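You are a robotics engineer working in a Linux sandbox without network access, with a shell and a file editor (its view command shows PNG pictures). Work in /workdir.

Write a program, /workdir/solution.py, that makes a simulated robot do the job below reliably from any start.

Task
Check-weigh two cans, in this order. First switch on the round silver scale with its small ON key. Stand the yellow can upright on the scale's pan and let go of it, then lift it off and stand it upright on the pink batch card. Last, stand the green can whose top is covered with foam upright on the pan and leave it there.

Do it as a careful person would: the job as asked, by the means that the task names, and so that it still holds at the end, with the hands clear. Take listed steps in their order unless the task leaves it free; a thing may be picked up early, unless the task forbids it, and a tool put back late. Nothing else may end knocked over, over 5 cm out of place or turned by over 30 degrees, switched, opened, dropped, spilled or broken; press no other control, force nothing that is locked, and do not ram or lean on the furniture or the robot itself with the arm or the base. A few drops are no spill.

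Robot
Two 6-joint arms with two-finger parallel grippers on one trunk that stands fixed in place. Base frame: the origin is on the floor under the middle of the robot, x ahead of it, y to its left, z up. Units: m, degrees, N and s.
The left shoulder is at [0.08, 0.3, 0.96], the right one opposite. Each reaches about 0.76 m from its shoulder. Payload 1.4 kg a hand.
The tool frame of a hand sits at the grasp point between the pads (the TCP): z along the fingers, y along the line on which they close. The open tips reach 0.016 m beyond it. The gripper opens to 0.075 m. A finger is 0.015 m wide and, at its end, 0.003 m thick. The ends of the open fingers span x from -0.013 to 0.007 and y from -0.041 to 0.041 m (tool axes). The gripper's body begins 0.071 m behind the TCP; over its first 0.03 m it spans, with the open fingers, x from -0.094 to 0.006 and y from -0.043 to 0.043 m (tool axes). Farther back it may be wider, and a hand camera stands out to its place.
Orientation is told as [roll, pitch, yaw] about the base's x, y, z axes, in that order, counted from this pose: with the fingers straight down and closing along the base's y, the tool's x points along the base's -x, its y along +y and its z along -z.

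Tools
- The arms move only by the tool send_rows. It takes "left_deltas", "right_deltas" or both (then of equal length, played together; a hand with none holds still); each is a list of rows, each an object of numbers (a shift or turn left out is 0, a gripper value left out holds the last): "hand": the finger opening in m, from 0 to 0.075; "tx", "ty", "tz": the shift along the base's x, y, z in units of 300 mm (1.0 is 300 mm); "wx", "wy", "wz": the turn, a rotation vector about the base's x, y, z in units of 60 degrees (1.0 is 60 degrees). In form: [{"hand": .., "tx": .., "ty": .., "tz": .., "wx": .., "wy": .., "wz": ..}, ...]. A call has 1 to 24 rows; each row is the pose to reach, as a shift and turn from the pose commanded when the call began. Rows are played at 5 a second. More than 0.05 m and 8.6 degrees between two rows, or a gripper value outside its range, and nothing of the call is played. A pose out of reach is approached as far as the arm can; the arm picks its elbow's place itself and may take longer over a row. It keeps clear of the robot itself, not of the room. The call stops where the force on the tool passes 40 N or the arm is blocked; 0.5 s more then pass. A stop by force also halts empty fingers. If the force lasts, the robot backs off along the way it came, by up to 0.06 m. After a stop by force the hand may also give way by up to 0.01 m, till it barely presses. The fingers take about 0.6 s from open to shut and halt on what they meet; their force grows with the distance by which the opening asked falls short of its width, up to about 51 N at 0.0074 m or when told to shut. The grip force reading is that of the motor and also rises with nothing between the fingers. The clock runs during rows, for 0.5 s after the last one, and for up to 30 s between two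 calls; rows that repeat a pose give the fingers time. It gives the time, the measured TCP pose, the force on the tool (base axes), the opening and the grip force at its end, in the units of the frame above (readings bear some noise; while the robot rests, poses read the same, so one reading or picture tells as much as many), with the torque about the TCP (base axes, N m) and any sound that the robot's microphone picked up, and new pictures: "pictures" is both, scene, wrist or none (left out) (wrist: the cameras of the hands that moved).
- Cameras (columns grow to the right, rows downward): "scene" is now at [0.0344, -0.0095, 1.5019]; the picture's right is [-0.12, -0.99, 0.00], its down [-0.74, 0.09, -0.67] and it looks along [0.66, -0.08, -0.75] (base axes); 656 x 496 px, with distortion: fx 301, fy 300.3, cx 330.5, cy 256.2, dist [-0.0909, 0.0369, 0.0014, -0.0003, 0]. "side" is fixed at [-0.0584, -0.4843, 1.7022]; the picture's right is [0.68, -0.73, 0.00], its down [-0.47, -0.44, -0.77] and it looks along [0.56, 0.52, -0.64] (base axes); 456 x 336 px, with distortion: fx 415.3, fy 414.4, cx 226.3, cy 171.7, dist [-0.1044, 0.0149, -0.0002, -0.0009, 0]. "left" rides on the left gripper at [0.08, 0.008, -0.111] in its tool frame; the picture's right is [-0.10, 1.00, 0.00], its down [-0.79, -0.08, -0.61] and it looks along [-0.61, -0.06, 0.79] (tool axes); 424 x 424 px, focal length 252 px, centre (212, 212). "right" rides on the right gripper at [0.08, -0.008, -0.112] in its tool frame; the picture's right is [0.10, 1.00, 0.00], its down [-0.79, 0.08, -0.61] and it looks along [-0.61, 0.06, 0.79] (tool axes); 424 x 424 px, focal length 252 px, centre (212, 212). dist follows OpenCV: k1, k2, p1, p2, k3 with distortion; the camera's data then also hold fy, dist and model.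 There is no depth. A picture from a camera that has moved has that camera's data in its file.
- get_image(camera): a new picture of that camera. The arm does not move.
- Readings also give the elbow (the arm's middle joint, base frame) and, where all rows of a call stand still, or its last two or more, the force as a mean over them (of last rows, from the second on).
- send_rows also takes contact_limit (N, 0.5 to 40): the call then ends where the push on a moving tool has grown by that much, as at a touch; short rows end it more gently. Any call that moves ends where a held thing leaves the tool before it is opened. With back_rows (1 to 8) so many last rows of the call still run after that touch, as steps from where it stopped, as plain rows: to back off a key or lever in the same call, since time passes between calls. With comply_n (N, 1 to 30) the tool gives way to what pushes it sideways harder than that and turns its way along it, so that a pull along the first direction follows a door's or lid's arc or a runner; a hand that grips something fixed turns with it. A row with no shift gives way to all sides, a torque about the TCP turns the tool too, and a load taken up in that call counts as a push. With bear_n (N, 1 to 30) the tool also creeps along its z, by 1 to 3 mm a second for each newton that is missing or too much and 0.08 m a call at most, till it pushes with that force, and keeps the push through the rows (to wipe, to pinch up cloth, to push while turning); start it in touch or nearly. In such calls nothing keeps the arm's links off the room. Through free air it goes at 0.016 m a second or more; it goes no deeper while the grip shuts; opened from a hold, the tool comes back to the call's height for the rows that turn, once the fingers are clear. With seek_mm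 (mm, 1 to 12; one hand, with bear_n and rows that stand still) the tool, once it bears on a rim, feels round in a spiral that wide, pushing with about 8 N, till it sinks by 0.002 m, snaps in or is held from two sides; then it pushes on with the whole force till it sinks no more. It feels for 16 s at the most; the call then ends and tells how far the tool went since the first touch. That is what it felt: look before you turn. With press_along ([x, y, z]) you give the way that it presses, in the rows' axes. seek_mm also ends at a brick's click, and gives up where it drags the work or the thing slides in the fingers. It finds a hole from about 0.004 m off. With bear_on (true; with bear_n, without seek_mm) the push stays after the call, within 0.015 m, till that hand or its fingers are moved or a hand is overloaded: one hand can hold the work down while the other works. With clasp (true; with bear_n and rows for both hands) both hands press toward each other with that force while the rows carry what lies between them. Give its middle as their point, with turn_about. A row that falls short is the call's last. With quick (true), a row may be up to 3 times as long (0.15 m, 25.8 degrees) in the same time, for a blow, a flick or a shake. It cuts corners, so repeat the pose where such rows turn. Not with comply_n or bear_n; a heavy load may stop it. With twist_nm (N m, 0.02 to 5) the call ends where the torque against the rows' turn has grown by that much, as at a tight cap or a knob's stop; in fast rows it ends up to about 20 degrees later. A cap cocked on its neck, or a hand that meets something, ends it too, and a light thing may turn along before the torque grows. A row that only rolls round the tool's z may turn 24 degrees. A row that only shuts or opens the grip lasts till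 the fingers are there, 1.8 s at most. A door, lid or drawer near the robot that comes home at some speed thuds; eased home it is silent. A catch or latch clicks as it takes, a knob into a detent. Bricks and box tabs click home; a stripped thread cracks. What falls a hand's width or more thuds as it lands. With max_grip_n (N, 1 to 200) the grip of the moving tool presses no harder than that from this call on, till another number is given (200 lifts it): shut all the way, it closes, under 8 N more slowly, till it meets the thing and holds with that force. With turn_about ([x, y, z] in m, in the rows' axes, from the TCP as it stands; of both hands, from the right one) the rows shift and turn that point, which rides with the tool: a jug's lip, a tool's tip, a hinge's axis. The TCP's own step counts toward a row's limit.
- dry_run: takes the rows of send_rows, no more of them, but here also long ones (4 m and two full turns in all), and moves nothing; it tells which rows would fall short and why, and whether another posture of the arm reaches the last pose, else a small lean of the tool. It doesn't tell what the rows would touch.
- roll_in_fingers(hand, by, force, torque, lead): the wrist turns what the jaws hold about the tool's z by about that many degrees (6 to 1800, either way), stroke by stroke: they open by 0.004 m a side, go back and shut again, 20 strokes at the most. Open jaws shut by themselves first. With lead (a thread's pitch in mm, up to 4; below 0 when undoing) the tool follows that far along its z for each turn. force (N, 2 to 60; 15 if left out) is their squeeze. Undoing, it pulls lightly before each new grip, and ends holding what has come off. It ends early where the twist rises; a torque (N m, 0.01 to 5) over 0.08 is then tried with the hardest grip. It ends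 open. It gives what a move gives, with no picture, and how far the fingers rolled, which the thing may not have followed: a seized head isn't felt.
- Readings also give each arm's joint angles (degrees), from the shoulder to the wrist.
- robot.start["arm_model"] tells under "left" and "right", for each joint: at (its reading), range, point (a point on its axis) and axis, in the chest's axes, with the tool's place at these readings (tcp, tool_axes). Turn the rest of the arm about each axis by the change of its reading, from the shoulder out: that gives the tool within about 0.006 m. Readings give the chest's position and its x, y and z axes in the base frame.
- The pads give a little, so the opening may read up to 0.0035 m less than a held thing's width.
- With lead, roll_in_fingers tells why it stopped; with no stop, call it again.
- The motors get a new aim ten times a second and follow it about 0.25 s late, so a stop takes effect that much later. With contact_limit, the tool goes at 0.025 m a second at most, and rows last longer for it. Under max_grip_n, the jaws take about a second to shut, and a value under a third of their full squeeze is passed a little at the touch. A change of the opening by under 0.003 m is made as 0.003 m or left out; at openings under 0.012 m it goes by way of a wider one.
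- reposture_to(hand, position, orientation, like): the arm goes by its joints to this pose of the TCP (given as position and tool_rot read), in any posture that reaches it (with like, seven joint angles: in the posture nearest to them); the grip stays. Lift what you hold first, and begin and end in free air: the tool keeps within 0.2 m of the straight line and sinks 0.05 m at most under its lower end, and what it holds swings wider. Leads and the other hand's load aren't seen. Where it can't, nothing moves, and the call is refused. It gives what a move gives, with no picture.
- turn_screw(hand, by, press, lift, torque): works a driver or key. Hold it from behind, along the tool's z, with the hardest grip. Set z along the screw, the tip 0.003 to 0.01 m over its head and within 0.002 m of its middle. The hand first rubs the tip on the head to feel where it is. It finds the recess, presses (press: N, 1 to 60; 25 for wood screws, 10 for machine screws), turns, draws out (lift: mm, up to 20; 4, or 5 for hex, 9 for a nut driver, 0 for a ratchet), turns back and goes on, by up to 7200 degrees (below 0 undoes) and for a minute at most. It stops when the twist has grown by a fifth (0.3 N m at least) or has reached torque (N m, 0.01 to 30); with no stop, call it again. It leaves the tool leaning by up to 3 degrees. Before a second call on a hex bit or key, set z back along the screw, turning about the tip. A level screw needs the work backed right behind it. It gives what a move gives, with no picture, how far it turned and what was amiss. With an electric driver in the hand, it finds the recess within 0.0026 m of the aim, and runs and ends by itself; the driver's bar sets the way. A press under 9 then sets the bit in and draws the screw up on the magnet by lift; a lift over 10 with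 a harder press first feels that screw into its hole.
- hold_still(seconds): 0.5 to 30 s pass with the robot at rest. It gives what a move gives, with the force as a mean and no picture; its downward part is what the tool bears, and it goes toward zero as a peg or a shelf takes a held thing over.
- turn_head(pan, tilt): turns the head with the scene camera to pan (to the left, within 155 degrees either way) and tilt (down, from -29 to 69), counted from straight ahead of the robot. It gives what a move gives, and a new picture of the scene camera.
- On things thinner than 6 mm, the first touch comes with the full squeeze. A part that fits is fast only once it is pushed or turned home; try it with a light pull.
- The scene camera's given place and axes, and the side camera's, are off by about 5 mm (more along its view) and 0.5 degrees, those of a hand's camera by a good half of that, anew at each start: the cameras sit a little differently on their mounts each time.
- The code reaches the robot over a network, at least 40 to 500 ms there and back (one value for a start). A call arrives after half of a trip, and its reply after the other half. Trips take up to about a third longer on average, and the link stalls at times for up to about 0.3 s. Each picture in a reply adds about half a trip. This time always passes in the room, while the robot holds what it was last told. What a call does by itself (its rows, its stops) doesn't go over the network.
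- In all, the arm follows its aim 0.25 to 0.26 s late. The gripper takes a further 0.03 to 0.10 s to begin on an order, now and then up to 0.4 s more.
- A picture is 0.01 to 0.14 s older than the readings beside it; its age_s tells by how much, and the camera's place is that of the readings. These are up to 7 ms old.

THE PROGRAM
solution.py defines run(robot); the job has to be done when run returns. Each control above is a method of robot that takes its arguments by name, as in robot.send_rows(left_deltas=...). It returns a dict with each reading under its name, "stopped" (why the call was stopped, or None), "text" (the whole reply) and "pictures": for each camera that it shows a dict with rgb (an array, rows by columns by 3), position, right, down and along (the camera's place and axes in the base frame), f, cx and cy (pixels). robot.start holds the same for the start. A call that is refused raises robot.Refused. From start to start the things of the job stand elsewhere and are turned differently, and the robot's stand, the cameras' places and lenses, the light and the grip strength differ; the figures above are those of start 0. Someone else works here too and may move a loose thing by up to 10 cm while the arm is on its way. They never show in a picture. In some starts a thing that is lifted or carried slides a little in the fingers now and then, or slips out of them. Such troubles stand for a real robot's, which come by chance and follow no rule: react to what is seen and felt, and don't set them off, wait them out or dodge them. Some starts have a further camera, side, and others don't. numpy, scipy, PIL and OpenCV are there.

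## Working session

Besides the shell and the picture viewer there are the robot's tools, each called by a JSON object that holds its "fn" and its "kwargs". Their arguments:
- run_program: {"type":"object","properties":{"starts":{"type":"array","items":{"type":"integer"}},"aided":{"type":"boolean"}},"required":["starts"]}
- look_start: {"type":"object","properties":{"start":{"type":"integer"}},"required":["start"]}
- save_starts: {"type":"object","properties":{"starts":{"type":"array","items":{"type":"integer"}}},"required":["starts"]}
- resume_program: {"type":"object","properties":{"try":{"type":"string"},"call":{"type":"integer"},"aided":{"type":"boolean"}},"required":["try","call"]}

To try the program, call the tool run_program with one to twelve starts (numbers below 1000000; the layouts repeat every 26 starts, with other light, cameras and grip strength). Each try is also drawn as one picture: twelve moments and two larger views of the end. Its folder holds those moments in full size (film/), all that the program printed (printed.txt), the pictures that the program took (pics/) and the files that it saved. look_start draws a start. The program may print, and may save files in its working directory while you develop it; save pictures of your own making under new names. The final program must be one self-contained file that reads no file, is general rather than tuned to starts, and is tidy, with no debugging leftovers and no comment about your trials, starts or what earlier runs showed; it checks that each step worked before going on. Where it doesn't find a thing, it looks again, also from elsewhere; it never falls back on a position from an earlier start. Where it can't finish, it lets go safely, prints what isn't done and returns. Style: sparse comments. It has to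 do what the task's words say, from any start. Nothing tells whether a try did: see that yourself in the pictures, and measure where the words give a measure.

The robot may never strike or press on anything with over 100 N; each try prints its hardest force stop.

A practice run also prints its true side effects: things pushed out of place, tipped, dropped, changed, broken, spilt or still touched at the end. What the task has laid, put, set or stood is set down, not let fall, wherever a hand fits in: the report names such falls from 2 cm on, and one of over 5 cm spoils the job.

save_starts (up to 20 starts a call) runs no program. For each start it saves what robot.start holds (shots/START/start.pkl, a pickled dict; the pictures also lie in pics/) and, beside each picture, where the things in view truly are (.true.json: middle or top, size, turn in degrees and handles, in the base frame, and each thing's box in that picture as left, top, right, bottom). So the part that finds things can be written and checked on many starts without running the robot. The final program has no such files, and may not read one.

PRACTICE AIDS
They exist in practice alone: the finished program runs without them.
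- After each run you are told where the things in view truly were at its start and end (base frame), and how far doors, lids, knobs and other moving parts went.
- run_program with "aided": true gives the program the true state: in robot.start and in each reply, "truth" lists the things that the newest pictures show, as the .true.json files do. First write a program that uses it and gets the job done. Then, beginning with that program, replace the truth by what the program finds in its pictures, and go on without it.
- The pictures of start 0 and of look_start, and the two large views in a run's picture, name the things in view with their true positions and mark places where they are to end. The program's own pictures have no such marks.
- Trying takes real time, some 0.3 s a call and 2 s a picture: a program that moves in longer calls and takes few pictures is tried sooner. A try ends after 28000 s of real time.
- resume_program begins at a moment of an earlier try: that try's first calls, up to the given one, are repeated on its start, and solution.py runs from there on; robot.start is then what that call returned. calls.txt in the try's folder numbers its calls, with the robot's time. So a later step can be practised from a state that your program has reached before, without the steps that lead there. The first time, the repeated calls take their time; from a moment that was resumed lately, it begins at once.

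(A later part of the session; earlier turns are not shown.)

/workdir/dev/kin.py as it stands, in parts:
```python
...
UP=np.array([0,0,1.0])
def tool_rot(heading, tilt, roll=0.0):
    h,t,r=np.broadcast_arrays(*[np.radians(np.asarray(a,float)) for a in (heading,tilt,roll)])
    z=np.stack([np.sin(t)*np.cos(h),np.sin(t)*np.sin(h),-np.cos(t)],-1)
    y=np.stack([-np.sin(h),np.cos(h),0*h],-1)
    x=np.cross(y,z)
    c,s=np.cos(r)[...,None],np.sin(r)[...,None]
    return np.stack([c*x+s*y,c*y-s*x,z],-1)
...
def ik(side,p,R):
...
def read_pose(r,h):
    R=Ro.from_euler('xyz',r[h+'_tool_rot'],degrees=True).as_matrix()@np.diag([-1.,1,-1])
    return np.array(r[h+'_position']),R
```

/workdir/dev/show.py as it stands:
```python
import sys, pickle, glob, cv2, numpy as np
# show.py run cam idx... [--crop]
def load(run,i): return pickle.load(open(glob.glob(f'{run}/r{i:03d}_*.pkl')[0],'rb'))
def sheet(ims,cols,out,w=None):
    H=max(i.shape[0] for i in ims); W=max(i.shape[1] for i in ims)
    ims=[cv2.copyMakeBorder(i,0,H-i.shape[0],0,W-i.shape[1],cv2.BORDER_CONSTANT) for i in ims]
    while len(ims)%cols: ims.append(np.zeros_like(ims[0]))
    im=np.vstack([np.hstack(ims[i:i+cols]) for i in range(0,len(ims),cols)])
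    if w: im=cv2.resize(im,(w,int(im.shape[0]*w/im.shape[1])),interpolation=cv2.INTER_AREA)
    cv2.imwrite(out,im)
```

View /workdir/dev/t.png

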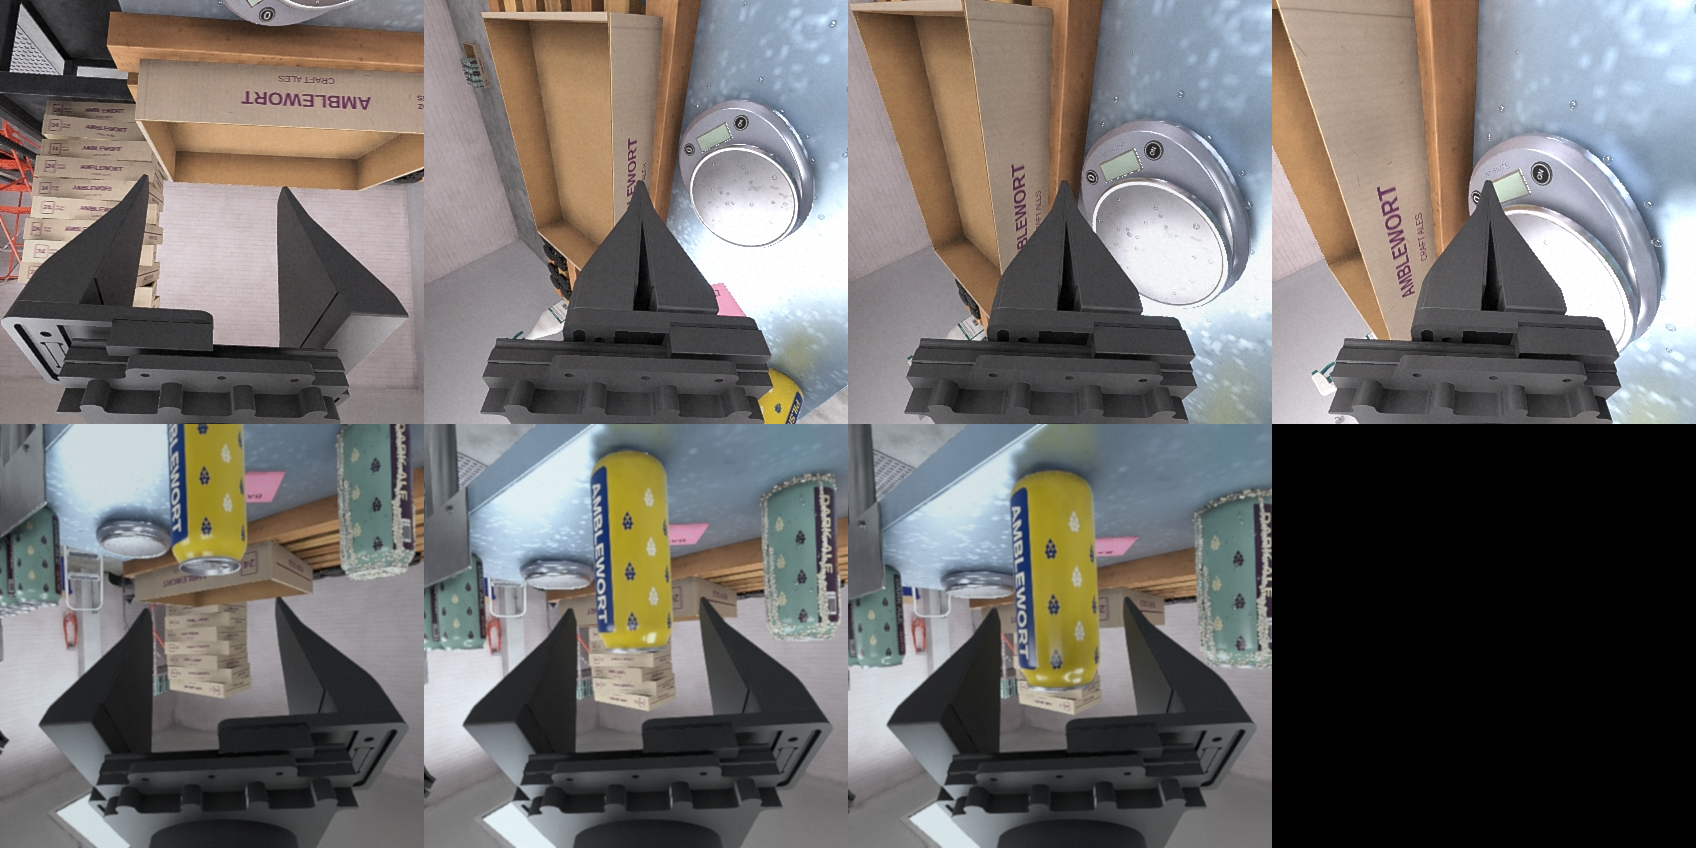

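View /workdir/dev/t2.png

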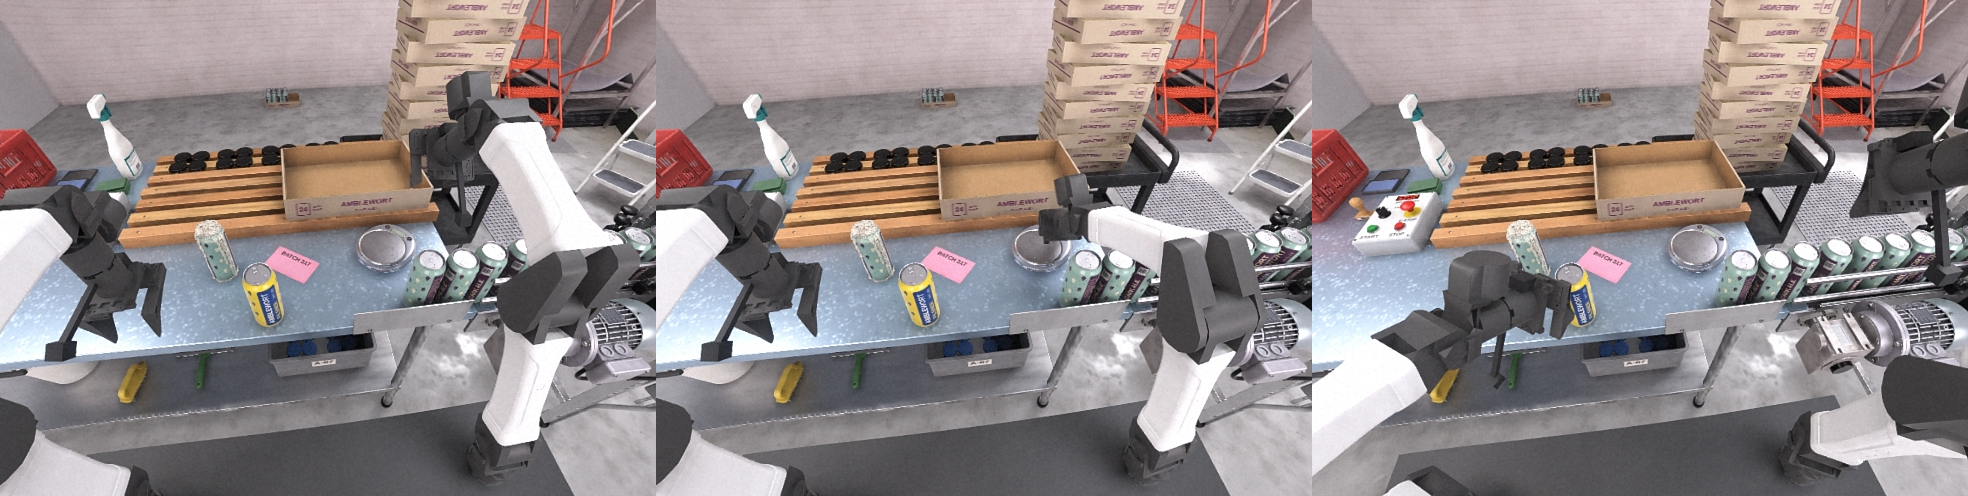

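```bash
cd /workdir; python3 - <<'E'
import sys; sys.path.insert(0,'/workdir/dev')
from show import *
run='/workdir/runs/003_start0'
a=load(run,3)['pictures']['right']['rgb'][110:330,190:410,::-1]
b=load(run,10)['pictures']['scene']['rgb'][220:440,60:280,::-1]
c=load(run,1)['pictures']['scene']['rgb'][60:280,390:610,::-1]
sheet([cv2.resize(x,None,fx=3,fy=3,interpolation=cv2.INTER_CUBIC) for x in (a,b,c)],3,'/workdir/dev/t.png')
E
cat runs/003_start0/calls.txt | cut -c1-150 | head -8; ls runs/003_start0/film
```

```text
1 0.8 s send_rows
2 1.6 s send_rows
3 2.6 s send_rows
4 6.0 s send_rows
5 9.9 s send_rows
6 11.6 s send_rows
7 13.2 s send_rows
8 15.3 s send_rows
00_0s.png
01_3s.png
02_10s.png
03_12s.png
04_13s.png
05_18s.png
06_21s.png
07_28s.png
08_31s.png
09_33s.png
10_35s.png
11_35s.png
```

View /workdir/dev/t.png

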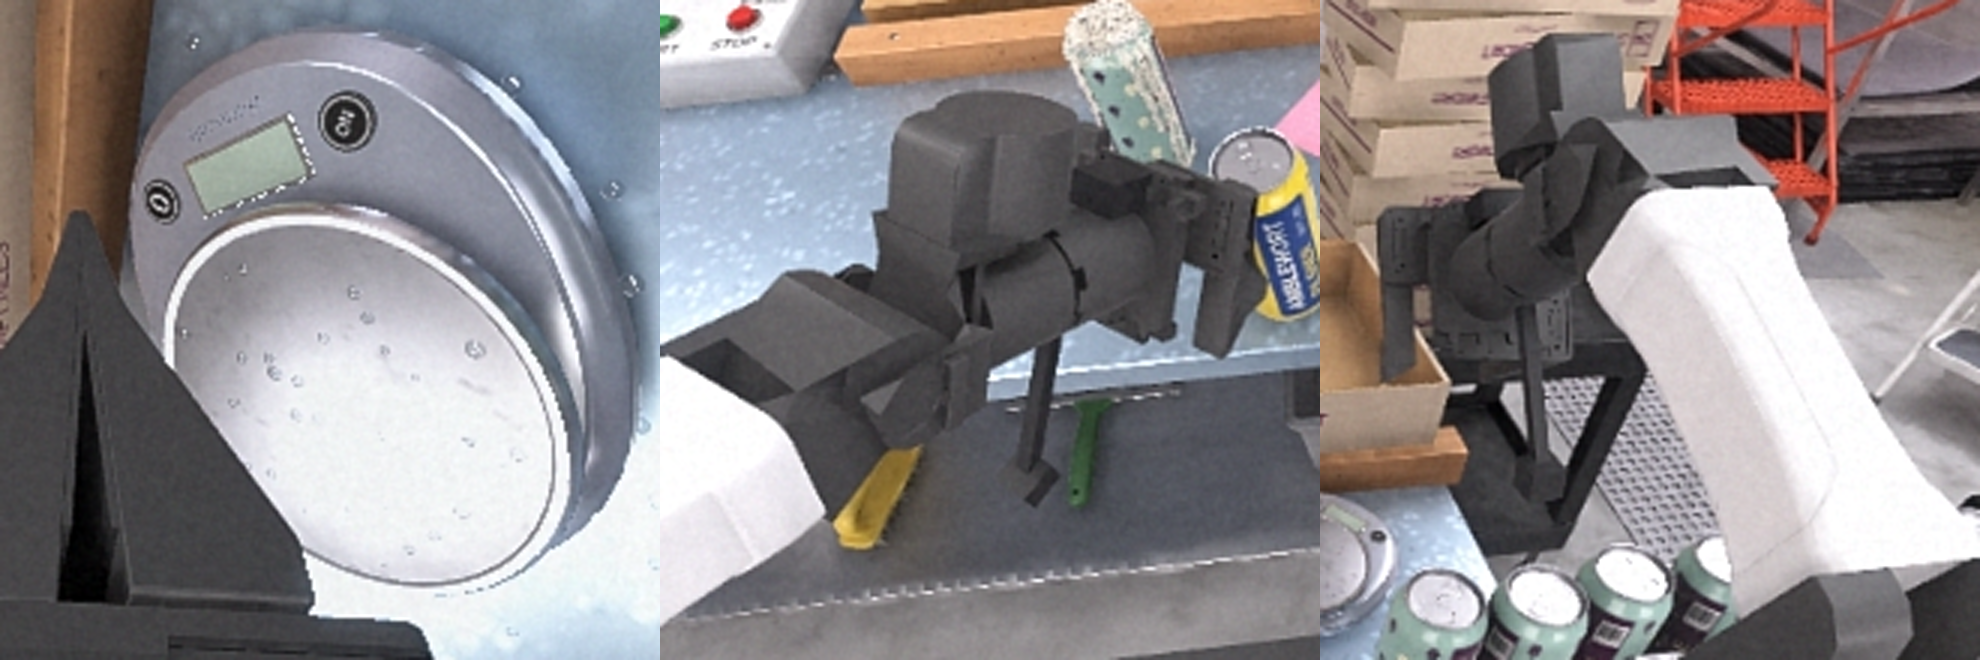

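View /workdir/runs/003_start0/film.png

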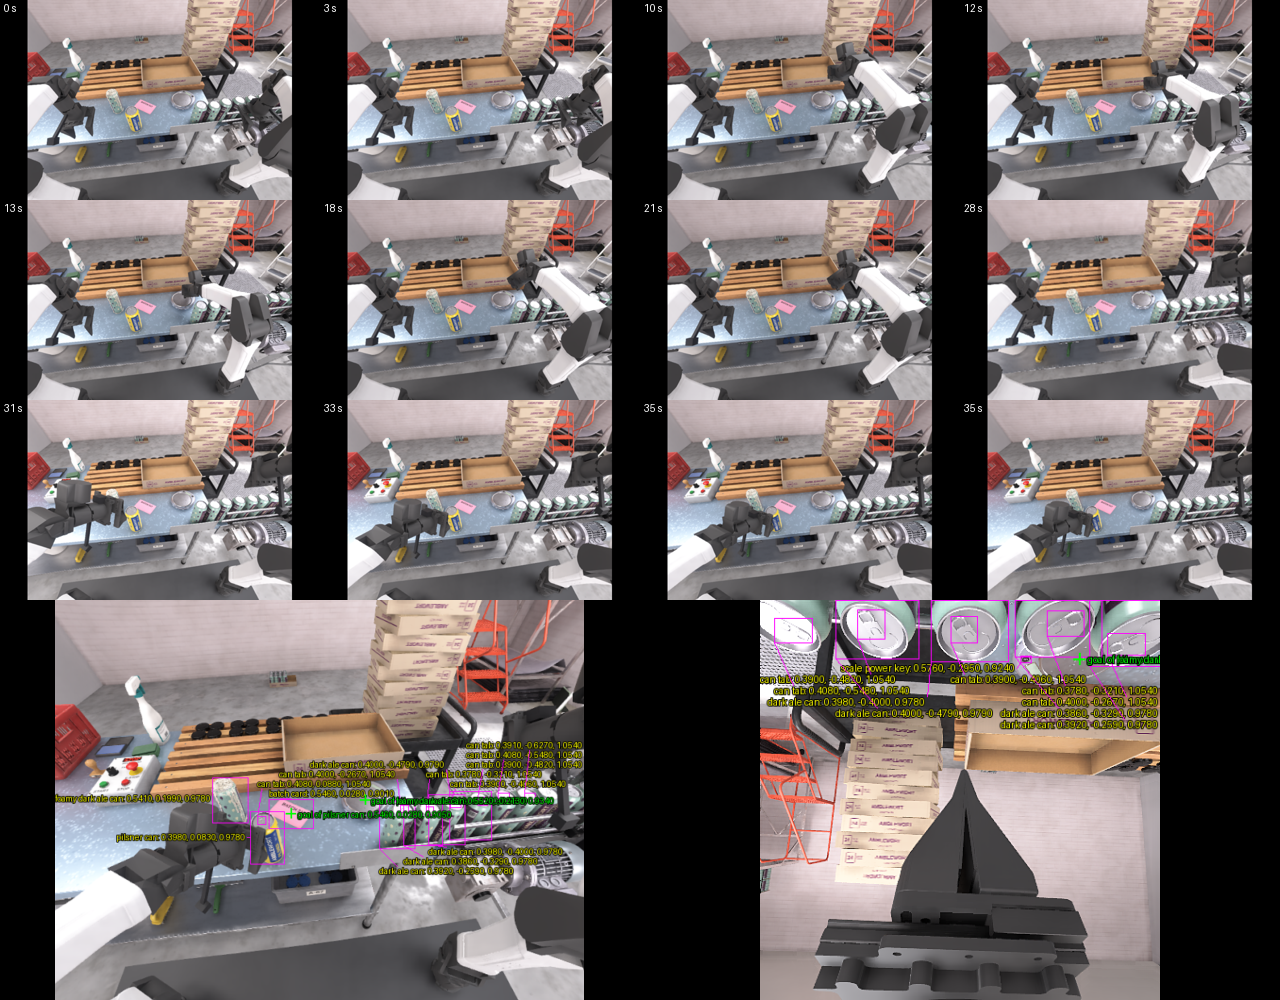

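```bash
cd /workdir; cat > dev/cam.py <<'E'
import numpy as np, cv2, pickle, json, glob
def project(c,p):
    v=np.asarray(p,float)-c['position']; z=v@c['along']; x=v@c['right']/z; y=v@c['down']/z
    d=c.get('dist',np.zeros(5)); r=x*x+y*y; k=1+d[0]*r+d[1]*r*r
    return np.stack([c['f']*(x*k+2*d[2]*x*y+d[3]*(r+2*x*x))+c['cx'], c.get('fy',c['f'])*(y*k+d[2]*(r+2*y*y)+2*d[3]*x*y)+c['cy']],-1)
def ray(c,uv):
    K=np.array([[c['f'],0,c['cx']],[0,c.get('fy',c['f']),c['cy']],[0,0,1.]])
    x,y=cv2.undistortPoints(np.array(uv,float).reshape(1,1,2),K,np.array(c.get('dist',np.zeros(5))))[0,0]
    d=c['along']+x*c['right']+y*c['down']; return d/np.linalg.norm(d)
def tri(rs):
    A=sum(np.eye(3)-np.outer(d,d) for o,d in rs); b=sum((np.eye(3)-np.outer(d,d))@o for o,d in rs); return np.linalg.solve(A,b)
def start(s): return pickle.load(open(f'/workdir/shots/{s}/start.pkl','rb'))
def truth(s):
    T={}
    for f in glob.glob(f'/workdir/shots/{s}/pics/*.true.json'):
        for t in json.load(open(f))['things']: T[t['name']]=t
    return T
def topview(c,z,x0,x1,y0,y1,res):
    X,Y=np.meshgrid(np.arange(x1,x0,-res),np.arange(y1,y0,-res),indexing='ij')
    uv=project(c,np.stack([X,Y,0*X+z],-1)).astype(np.float32)
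    return cv2.remap(c['rgb'],uv[...,0],uv[...,1],cv2.INTER_CUBIC)
E
python3 - <<'E'
import sys; sys.path.insert(0,'/workdir/dev')
from cam import *
from show import *
a=start(0)['pictures']['scene']; b=start(3)['pictures']['scene']
for n,u,v in [('plate top',(354,314),(347,327)),('plate bot',(354,333),(349,349)),('box FL top',(283,193),(253,251)),('box FR top',(433,188),(356,220)),('board FR',(438,211),(363,234)),('board FL',(122,236),(77,340))]:
    print(n,tri([(a['position'],ray(a,u)),(b['position']+[0,.2,0],ray(b,v))]).round(3))
ims=[]
for z in (0.9,0.95):
    im=topview(a,z,0.25,0.85,-0.6,0.6,0.00135)[:,:,::-1].copy()
    for x in np.arange(.3,.85,.1): r=int((.85-x)/.00135); cv2.line(im,(0,r),(2000,r),(0,0,255),1); cv2.putText(im,f'{x:.1f}',(0,r),0,.4,(0,0,255))
    for y in np.arange(-.5,.6,.1): r=int((.6-y)/.00135); cv2.line(im,(r,0),(r,2000),(0,0,255),1); cv2.putText(im,f'{y:.1f}',(r,10),0,.4,(0,0,255))
    ims.append(im)
sheet(ims,2,'/workdir/dev/t.png')
E
```

```text
plate top [ 0.332 -0.092  0.983]
plate bot [ 0.327 -0.095  0.9  ]
box FL top [0.563 0.03  1.114]
box FR top [ 0.642 -0.35   1.037]
board FR [ 0.633 -0.38   0.969]
board FL [0.644 0.47  0.972]
```

View /workdir/dev/t.png

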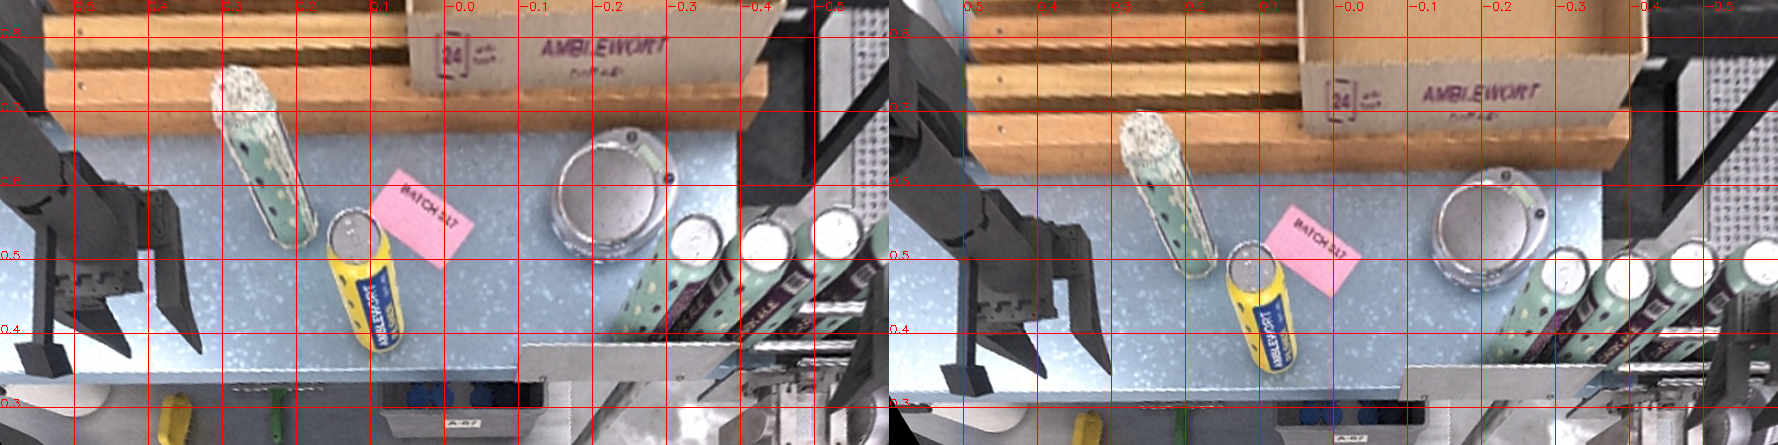

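```bash
cd /workdir; cat > dev/an1.py <<'E'
import sys; sys.path.insert(0,'/workdir/dev')
from cam import *
from kin import *
def hand_balls(w):
    B=[]
    for s in (-1,1):
        B+=[(-.003,s*(w/2+.002),.008,.010),(-.008,s*(w/2+.006),-.015,.014),(-.012,s*(w/2+.012),-.04,.018),(-.012,s*(w/2+.012),-.068,.022),(-.06,s*(w/2+.008),-.08,.028),(-.018,s*.025,-.095,.028),(-.07,s*.025,-.095,.028)]
    B+=[(-.044,0,-.125,.038),(-.044,0,-.166,.042),(.01,0,-.118,.012),(.04,0,-.118,.012),(.086,0,-.118,.022)]
    return np.array(B)
def balls(side,p,R,w):
    q,m,sh,el,j4,W=ik(side,p,R)
    B=hand_balls(w)
    C=p[...,None,:]+np.einsum('...ij,kj->...ki',R,B[:,:3])
    A=np.stack([j4]+[j4+(el-j4)*t for t in (.2,.4,.6,.8,1)]+[el+(sh-el)*t for t in (.25,.5)],-2)
    return q,m,np.concatenate([C,A],-2),np.r_[B[:,3],[.045]*8]
def clear(C,r,cyl):
    d=np.full(C.shape[:-2],1.)
    for x,y,rad,top in cyl:
        a=np.hypot(C[...,0]-x,C[...,1]-y)-rad; b=C[...,2]-top
        e=np.hypot(np.maximum(a,0),np.maximum(b,0))+np.minimum(np.maximum(a,b),0)-r
        d=np.minimum(d,e.min(-1))
    return d
def best(side,xy,z,tilt,cyl,back=0.06):
    b=np.degrees(np.arctan2(xy[1]-.3*side,xy[0]-.06)); H=b+np.arange(-60,61,5.)
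    R=tool_rot(H,tilt); e=np.stack([np.cos(np.radians(H)),np.sin(np.radians(H)),0*H],-1)
    sc=np.ones(len(H)); mm=np.ones(len(H))
    for t,dz in ((0,0),(0,.02),(back,0)):
        q,m,C,r=balls(side,np.array([*xy,z+dz])-t*e,R,.075)
        ok=(abs(q[:,3])<85)&(abs(q[:,5])<112)&(q[:,2]<170)&(q[:,1]>-80)
        sc=np.minimum(sc,np.where(ok,clear(C,r,cyl),-1)); mm=np.minimum(mm,m)
    i=np.argmax(np.minimum(np.minimum(sc,.04)-.015,np.minimum(mm,.035)-.01)-abs(H-b)*1e-5); return sc[i],mm[i],H[i]-b
if __name__=='__main__':
  for s in range(26):
    T=truth(s); pan=np.array(T['scale pan']['top'][:2]); Y=T['pilsner can']['centre'][:2]; F=T['foamy dark ale can']['centre'][:2]; K=T['batch card']['centre'][:2]
    conv=[(*(pan+d),.033,1.057) for d in [(-.16,-.046),(-.166,-.116),(-.154,-.187),(-.152,-.266),(-.152,-.34)]]+[(pan[0]-.205,pan[1]+y,.004,.96) for y in np.arange(-.2,.13,.02)]
    c=lambda p:[(*p,.033,1.057)]
    out=f'{s:2d} '
    for name,xy,z,cyl in [('Y',Y,1.02,conv+c(F)),('pan',pan,1.054,conv),('K',K,1.02,conv+c(F)),('F',F,1.02,conv+c(K))]:
        out+=f'| {name} '
        for side in (1,-1):
            o=''
            for tilt in (30,40,50,60,70,80,90):
                cl,m,h=best(side,xy,z,tilt,cyl)
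                o+=str(tilt//10) if cl>.025 and m>.02 else ('o' if cl>.012 and m>.008 else '.')
            out+=('L' if side>0 else 'R')+o+' '
    print(out)
E
python3 dev/an1.py
```

```text
 0 | Y L3456789 R.456789 | pan L.....o9 R.456789 | K L..56789 R..56789 | F Lo456789 R....o89 
 1 | Y L3456789 R3456789 | pan L.....o9 R.456789 | K L..56789 R...o789 | F L3456789 R......o 
 2 | Y L3456789 R...6789 | pan L.....89 R.....oo | K L..o6789 R......o | F L3456789 R....... 
 3 | Y L..56789 R3456789 | pan L....... R.456789 | K L......o R.456789 | F L....789 R..56789 
 4 | Y L3456789 R.456789 | pan L.....o9 R.456789 | K L...o789 R..o6789 | F L..56789 R....789 
 5 | Y L.456789 R..o6789 | pan L....... R...oo89 | K L....789 R......9 | F L..o6789 R....... 
 6 | Y Lo456789 R....o89 | pan L......9 R....o89 | K L....789 R......9 | F L..56789 R....... 
 7 | Y L3456789 R.456789 | pan L.....o9 R.456789 | K L...6789 R..56789 | F L.456789 R.....89 
 8 | Y L3456789 R.456789 | pan L.....o9 R.456789 | K L..o6789 R..o6789 | F L3456789 R....789 
 9 | Y L..56789 R...6789 | pan L....... R...oo89 | K L.....89 R.....o9 | F Lo456789 R....... 
10 | Y L..oo789 R....789 | pan L.....o9 R.456789 | K L...6789 R..56789 | F L3456789 R..56789 
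11 | Y L..oo789 R...o789 | pan L.....o9 R.456789 | K L...6789 R..o6789 | F L3456789 R..56789 
12 | Y L3456789 R.456789 | pan L.....o9 R.456789 | K L...6789 R...6789 | F L3456789 R...o789 
13 | Y L3456789 R3456789 | pan L.....o9 R.456789 | K L...6789 R..o6789 | F L.456789 R....789 
14 | Y L3456789 R.456789 | pan L.....o9 R.456789 | K L...6789 R..o6789 | F L.456789 R.....89 
15 | Y L.456789 R.456789 | pan L.....o9 R.456789 | K L...6789 R..o6789 | F L.o56789 R....o89 
16 | Y Lo456789 R...6789 | pan L......9 R....o89 | K L...o789 R.....o9 | F L..56789 R....... 
17 | Y L3456789 R.456789 | pan L.....o9 R.456789 | K L..o6789 R...6789 | F L3456789 R...o789 
18 | Y L.456789 R....789 | pan L......9 R....o89 | K L....789 R......9 | F L.o56789 R....... 
19 | Y L..o6ooo Ro45678o | pan L.....o9 R.456789 | K L..56789 R...6789 | F L3456789 R.456789 
20 | Y L...6789 R....... | pan L......9 R....o89 | K L....789 R......9 | F L3456789 R....... 
21 | Y L.oo6789 R.....89 | pan L......9 R....o89 | K L....789 R......9 | F L.456789 R....... 
22 | Y L3456789 R..56789 | pan L....... R...oo89 | K L....789 R....... | F L3456789 R....789 
23 | Y L.456789 R..56789 | pan L....... R...oo89 | K L.....89 R.....89 | F L..56789 R....... 
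24 | Y L3456789 R..56789 | pan L.....o9 R.456789 | K L..56789 R...o789 | F L3456789 R...6789 
25 | Y L..o6789 R......o | pan L......9 R....o89 | K L....789 R......9 | F L3456789 R....... 
```

```bash
cd /workdir; cat > dev/an2.py <<'E'
from an1 import *
for pan in [(.552,-.213),(.652,-.163),(.652,-.113),(.652,-.063)]:
    pan=np.array(pan)
    conv=[(*(pan+d),.033,1.057) for d in [(-.16,-.046),(-.166,-.116),(-.154,-.187),(-.152,-.266),(-.152,-.34)]]+[(pan[0]-.205,pan[1]+y,.004,.96) for y in np.arange(-.2,.13,.02)]
    print(pan)
    for side in (1,-1):
      for z in (1.04,1.06):
        print('  ',side,z,' '.join('%d:(%3d %3d %3d)'%(t,*(np.array(best(side,pan,z,t,conv,0.05))*[1000,1000,1])) for t in (55,60,65,70,75,80,85,90,95)))
E
cd dev; python3 an2.py
```

```text
[ 0.552 -0.213]
   1 1.04 55:( 48 -70   0) 60:( 48 -50   0) 65:( 47 -31   0) 70:( 46 -13   0) 75:( 45   3   0) 80:( 43  18   0) 85:( 43  32   0) 90:( 43  43   0) 95:( 43  52   0)
   1 1.06 55:( 56 -80   0) 60:( 54 -60   0) 65:( 53 -40   0) 70:( 52 -22   0) 75:( 51  -4   0) 80:( 48  10   0) 85:( 46  24   0) 90:( 44  36   0) 95:( 43  46   0)
   -1 1.04 55:( 41  40 -50) 60:( 40  56 -50) 65:( 46  56 -55) 70:( 45  72 -55) 75:( 43  91 -55) 80:( 42 112 -55) 85:( 42 134 -55) 90:( 41 153 -55) 95:( 36 177 -50)
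   -1 1.06 55:( 41  51 -40) 60:( 43  57 -45) 65:( 40  75 -45) 70:( 44  79 -50) 75:( 43  98 -50) 80:( 41 119 -50) 85:( 40 139 -50) 90:( 43 145 -55) 95:( 42 157 -55)
[ 0.652 -0.163]
   1 1.04 55:( 39 -107   0) 60:( 37 -87   0) 65:( 35 -68   0) 70:( 33 -50   0) 75:( 32 -34   0) 80:( 32 -19   0) 85:( 32  -6   0) 90:( 32   4   0) 95:( 32  12   0)
   1 1.06 55:( 47 -116   0) 60:( 45 -96   0) 65:( 44 -76   0) 70:( 42 -58   0) 75:( 40 -41   0) 80:( 38 -26   0) 85:( 36 -13   0) 90:( 34  -1   0) 95:( 33   7   0)
   -1 1.04 55:( 10   8 -20) 60:( 13  15 -30) 65:( 17  14 -40) 70:( 22  19 -45) 75:( 30  22 -50) 80:( 30  40 -50) 85:( 39  42 -55) 90:( 44  43 -60) 95:( 38  65 -55)
   -1 1.06 55:( 10  -2 -20) 60:( 23  11 -25) 65:( 24  23 -30) 70:( 27  22 -40) 75:( 30  27 -45) 80:( 36  31 -50) 85:( 42  34 -55) 90:( 40  50 -55) 95:( 44  46 -60)
[ 0.652 -0.113]
   1 1.04 55:( 34 -80   0) 60:( 32 -60   0) 65:( 29 -41   0) 70:( 28 -23   0) 75:( 26  -6   0) 80:( 25   8   0) 85:( 36  20  -5) 90:( 36  31  -5) 95:( 41  38 -10)
   1 1.06 55:( 45 -89   0) 60:( 42 -69   0) 65:( 40 -50   0) 70:( 38 -31   0) 75:( 35 -14   0) 80:( 32   0   0) 85:( 30  14   0) 90:( 38  25  -5) 95:( 42  32 -10)
   -1 1.04 55:(  0  -2 -20) 60:( 11  11 -25) 65:(  8  13 -35) 70:( 13   8  45) 75:( 16  25  45) 80:( 26  28  50) 85:( 31  30 -55) 90:( 39  31 -60) 95:( 31  52 -55)
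   -1 1.06 55:(  0 -13 -20) 60:( 11   0 -25) 65:( 23  12 -30) 70:( 19  21 -35) 75:( 23  16 -45) 80:( 32  20  50) 85:( 29  37  50) 90:( 33  38 -55) 95:( 39  33 -60)
[ 0.652 -0.063]
   1 1.04 55:( 30 -56   0) 60:( 27 -36   0) 65:( 24 -16   0) 70:( 22   1   0) 75:( 29  17  -5) 80:( 39  30 -10) 85:( 43  40 -15) 90:( 43  51 -15) 95:( 43  60 -15)
   1 1.06 55:( 42 -66   0) 60:( 40 -45   0) 65:( 36 -26   0) 70:( 33  -7   0) 75:( 29   9   0) 80:( 35  25  -5) 85:( 42  37 -10) 90:( 40  49 -10) 95:( 44  54 -15)
   -1 1.04 55:(-11 -17 -20) 60:(  1  -3 -25) 65:(  5   8 -30) 70:( 11   6  40) 75:( 26  11  44) 80:( 25  27  44) 85:( 21  15 -55) 90:( 22  29 -55) 95:( 27  22 -60)
   -1 1.06 55:(-21 -17   0) 60:(  1 -13 -25) 65:( 13  -1 -30) 70:( 14  16 -30) 75:( 14  14  40) 80:( 30  19  44) 85:( 28  34  44) 90:( 24  23 -55) 95:( 23  31 -55)
```

```bash
cd /workdir/dev; cat > ov.py <<'E'
from an1 import *
from show import *
run='/workdir/runs/003_start0'
ims=[]
st=start(0)
for d,h,cam,box in [(load(run,10),'left','scene',(20,220,300,440)),(load(run,1),'right','scene',(376,50,656,270)),(load(run,4),'right','scene',(350,130,630,350)),(st,'left','side',(0,40,187,187)),(start(22),'left','scene',(0,180,280,400)),(start(22),'right','scene',(376,180,656,400))]:
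    c=d['pictures'][cam]; p,R=read_pose(d,h); q,m,C,r=balls(1 if h=='left' else -1,p,R,d[h+'_gripper_width'])
    k=640/(box[2]-box[0])
    im=cv2.resize(c['rgb'][box[1]:box[3],box[0]:box[2],::-1],None,fx=k,fy=k,interpolation=cv2.INTER_CUBIC)
    im=(255*(im/255.)**.6).astype(np.uint8)
    for x,rr in zip(C,r):
        a=np.linspace(0,6.3,30)[:,None]; v=x-c['position']; v/=np.linalg.norm(v); e1=np.cross(v,UP); e1/=np.linalg.norm(e1); e2=np.cross(v,e1)
        uv=(project(c,x+rr*(np.cos(a)*e1+np.sin(a)*e2))-box[:2]+.5)*k
        cv2.polylines(im,[uv.astype(np.int32)],True,(0,0,255),1)
    ims.append(im)
sheet(ims,3,'t.png')
E
python3 ov.py
```

```text
(no output)
```

View /workdir/dev/t.png

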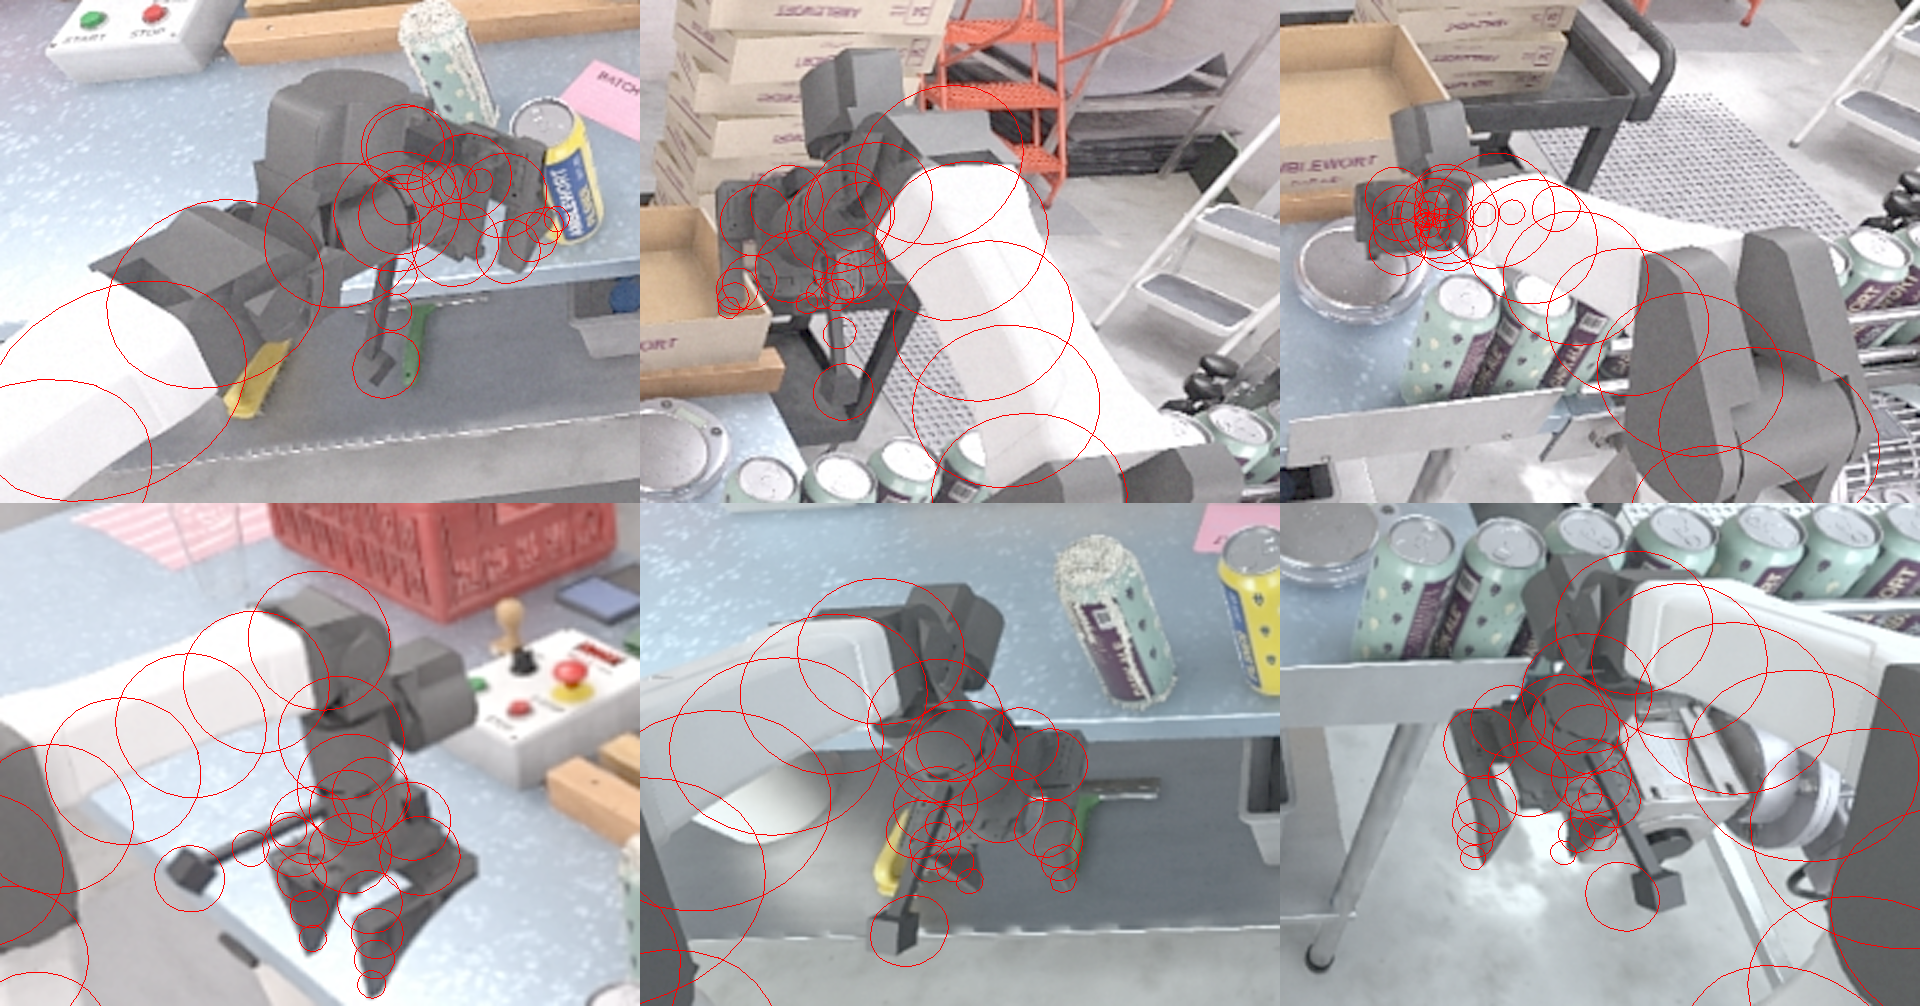

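```bash
cd /workdir/dev; cat > col.py <<'E'
from cam import *
from show import *
def wb(rgb):
    f=cv2.GaussianBlur(rgb,(0,0),0.7).astype(np.float32)+4
    L=np.log(f); u=L[...,0]-L[...,1]; v=L[...,2]-L[...,1]
    ok=(f.min(2)>40)&(f.max(2)<245)&(abs(u)<.2)&(abs(v)<.2)
    return u,v,np.median(u[ok]),np.median(v[ok]),L.mean(2)
rng=np.random.default_rng(0)
for s in range(0,40,2):
    c=start(s)['pictures']['scene']; T=truth(s); u,v,u0,v0,L=wb(c['rgb'])
    def st(P,sel=None):
        uv=project(c,P).round().astype(int); a=u[uv[:,1],uv[:,0]]-u0; b=v[uv[:,1],uv[:,0]]-v0; l=np.exp(L[uv[:,1],uv[:,0]])
        if sel is not None:
            k=sel(a,b,l); a,b,l=a[k],b[k],l[k]
        return '(%5.2f %5.2f %3d)'%(np.median(a),np.median(b),np.median(l)) if len(a) else '-'
    def body(p): return np.array(p)+np.c_[rng.uniform(-.02,.02,(300,2)),rng.uniform(-.06,.02,300)]
    pan=np.array(T['scale pan']['top'])
    F=np.array(T['foamy dark ale can']['centre'])
    print(s,'wb %5.2f %5.2f'%(u0,v0),'Y',st(body(T['pilsner can']['centre']),lambda a,b,l:b<-.2),'G',st(body(pan+[-.16,-.046,.044]),lambda a,b,l:a<-.1),'F',st(body(F),lambda a,b,l:a<-.1),'top',st(F+[0,0,.079]+rng.uniform(-.015,.015,(100,3))*[1,1,0]),
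      'card',st(np.array(T['batch card']['centre'])+rng.uniform(-.03,.03,(100,3))*[1,1,0],lambda a,b,l:(a>.1)&(b>0)),'tab',st(pan+[-.1,.12,-.034]+rng.uniform(-.03,.03,(100,3))*[1,1,0]),'wood',st(pan+[.14,.4,0]+rng.uniform(-.02,.02,(100,3))*[1,1,0]))
E
python3 col.py
python3 - <<'E'
import sys; sys.path.insert(0,'/workdir/dev')
from cam import *
from show import *
ims=[]
for s in range(0,26,2):
    c=start(s)['pictures']['scene']; T=truth(s)
    col=[]
    for p in (T['foamy dark ale can']['centre'],np.array(T['scale pan']['top'])+[-.166,-.116,.044]):
        u,v=project(c,p); col.append(cv2.resize(cv2.getRectSubPix(c['rgb'],(60,90),(u,v-4)),None,fx=2.5,fy=2.5,interpolation=cv2.INTER_CUBIC)[:,:,::-1])
    ims.append(np.vstack(col))
sheet(ims,13,'/workdir/dev/t.png')
E
```

```text
0 wb  0.03  0.02 Y ( 0.07 -0.61 159) G (-0.17 -0.06 159) F (-0.18 -0.05 147) top ( 0.01 -0.08 215) card ( 0.28  0.13 217) tab (-0.13  0.10 173) wood ( 0.27 -0.34 168)
2 wb  0.01  0.06 Y ( 0.10 -0.93 155) G (-0.18 -0.06 162) F (-0.15 -0.04 114) top ( 0.01 -0.07 196) card ( 0.15  0.08 154) tab (-0.15  0.10 162) wood ( 0.27 -0.32 172)
4 wb  0.01 -0.04 Y ( 0.11 -0.91 149) G (-0.16 -0.07 153) F (-0.17 -0.05 158) top ( 0.03 -0.08 192) card ( 0.38  0.15 197) tab (-0.12  0.10 162) wood ( 0.30 -0.36 148)
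6 wb -0.03  0.02 Y ( 0.04 -0.46 133) G (-0.19 -0.06 125) F (-0.19 -0.05 109) top ( 0.01 -0.07 182) card ( 0.36  0.16 181) tab (-0.15  0.10 145) wood ( 0.01 -0.05 179)
8 wb  0.03  0.03 Y ( 0.09 -0.66 155) G (-0.17 -0.07 147) F (-0.12  0.00 164) top ( 0.04 -0.09 188) card ( 0.37  0.14 207) tab (-0.13  0.10 161) wood ( 0.30 -0.36 153)
10 wb  0.00 -0.01 Y ( 0.10 -0.85 136) G (-0.17 -0.06 148) F (-0.16 -0.06 165) top ( 0.02 -0.07 219) card ( 0.34  0.14 208) tab (-0.13  0.10 180) wood ( 0.28 -0.35 160)
12 wb  0.07  0.00 Y ( 0.07 -0.71 156) G (-0.17 -0.07 150) F (-0.17 -0.05 112) top ( 0.03 -0.08 186) card ( 0.40  0.15 191) tab (-0.13  0.09 152) wood ( 0.30 -0.36 137)
14 wb  0.04  0.01 Y ( 0.08 -0.58 147) G (-0.18 -0.05 147) F (-0.19 -0.04 153) top ( 0.01 -0.07 195) card ( 0.32  0.15 209) tab (-0.13  0.10 160) wood (-0.08 -0.05 200)
16 wb  0.01  0.03 Y ( 0.10 -0.94 158) G (-0.19 -0.06 132) F (-0.17 -0.05 131) top ( 0.02 -0.07 176) card ( 0.39  0.16 191) tab (-0.14  0.11 142) wood ( 0.03 -0.08 171)
18 wb -0.10  0.03 Y ( 0.09 -0.83 127) G (-0.18 -0.05 115) F (-0.17 -0.05 151) top ( 0.03 -0.08 173) card ( 0.41  0.16 158) tab (-0.15  0.12 129) wood ( 0.31 -0.36 115)
20 wb  0.02 -0.01 Y ( 0.10 -0.80 140) G (-0.18 -0.07 141) F (-0.17 -0.07 162) top ( 0.02 -0.07 226) card ( 0.35  0.14 208) tab (-0.12  0.10 168) wood ( 0.28 -0.34 175)
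22 wb -0.06  0.02 Y ( 0.12 -1.02 131) G (-0.17 -0.07 135) F (-0.16 -0.04 138) top ( 0.04 -0.08 171) card ( 0.26  0.10 175) tab (-0.13  0.10 136) wood ( 0.31 -0.37 132)
24 wb -0.02 -0.01 Y ( 0.10 -0.82 159) G (-0.16 -0.05 163) F (-0.17 -0.06 168) top ( 0.02 -0.07 191) card ( 0.31  0.15 215) tab (-0.13  0.10 177) wood ( 0.28 -0.33 170)
26 wb -0.07  0.04 Y ( 0.06 -0.42 176) G (-0.17 -0.05 164) F (-0.19 -0.05 152) top ( 0.02 -0.07 206) card ( 0.33  0.14 217) tab (-0.14  0.10 179) wood ( 0.28 -0.34 162)
28 wb  0.10 -0.06 Y ( 0.09 -1.00 153) G (-0.17 -0.06 160) F (-0.14 -0.05 168) top ( 0.01 -0.05 190) card - tab (-0.13  0.10 165) wood ( 0.25 -0.33 176)
30 wb  0.06 -0.04 Y ( 0.08 -0.91 161) G (-0.17 -0.06 174) F (-0.17 -0.04 169) top (-0.03 -0.04 234) card ( 0.29  0.15 210) tab (-0.14  0.10 185) wood ( 0.26 -0.34 176)
32 wb -0.01  0.01 Y ( 0.04 -0.44 150) G (-0.17 -0.05 156) F (-0.19 -0.05 153) top ( 0.02 -0.08 208) card ( 0.33  0.14 216) tab (-0.14  0.10 171) wood ( 0.02 -0.08 211)
34 wb -0.03  0.02 Y ( 0.03 -0.38 162) G (-0.17 -0.07 148) F (-0.14 -0.02 158) top ( 0.02 -0.08 195) card ( 0.30  0.14 206) tab (-0.12  0.10 166) wood ( 0.28 -0.34 159)
36 wb  0.01 -0.01 Y ( 0.10 -0.86 119) G (-0.20 -0.06 130) F (-0.19 -0.06 139) top ( 0.02 -0.08 181) card ( 0.38  0.15 186) tab (-0.15  0.10 151) wood ( 0.27 -0.34 138)
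38 wb  0.00 -0.01 Y ( 0.11 -0.71 119) G (-0.18 -0.07 127) F (-0.18 -0.06 105) top ( 0.03 -0.08 182) card ( 0.36  0.15 182) tab (-0.12  0.10 148) wood ( 0.29 -0.36 141)
```

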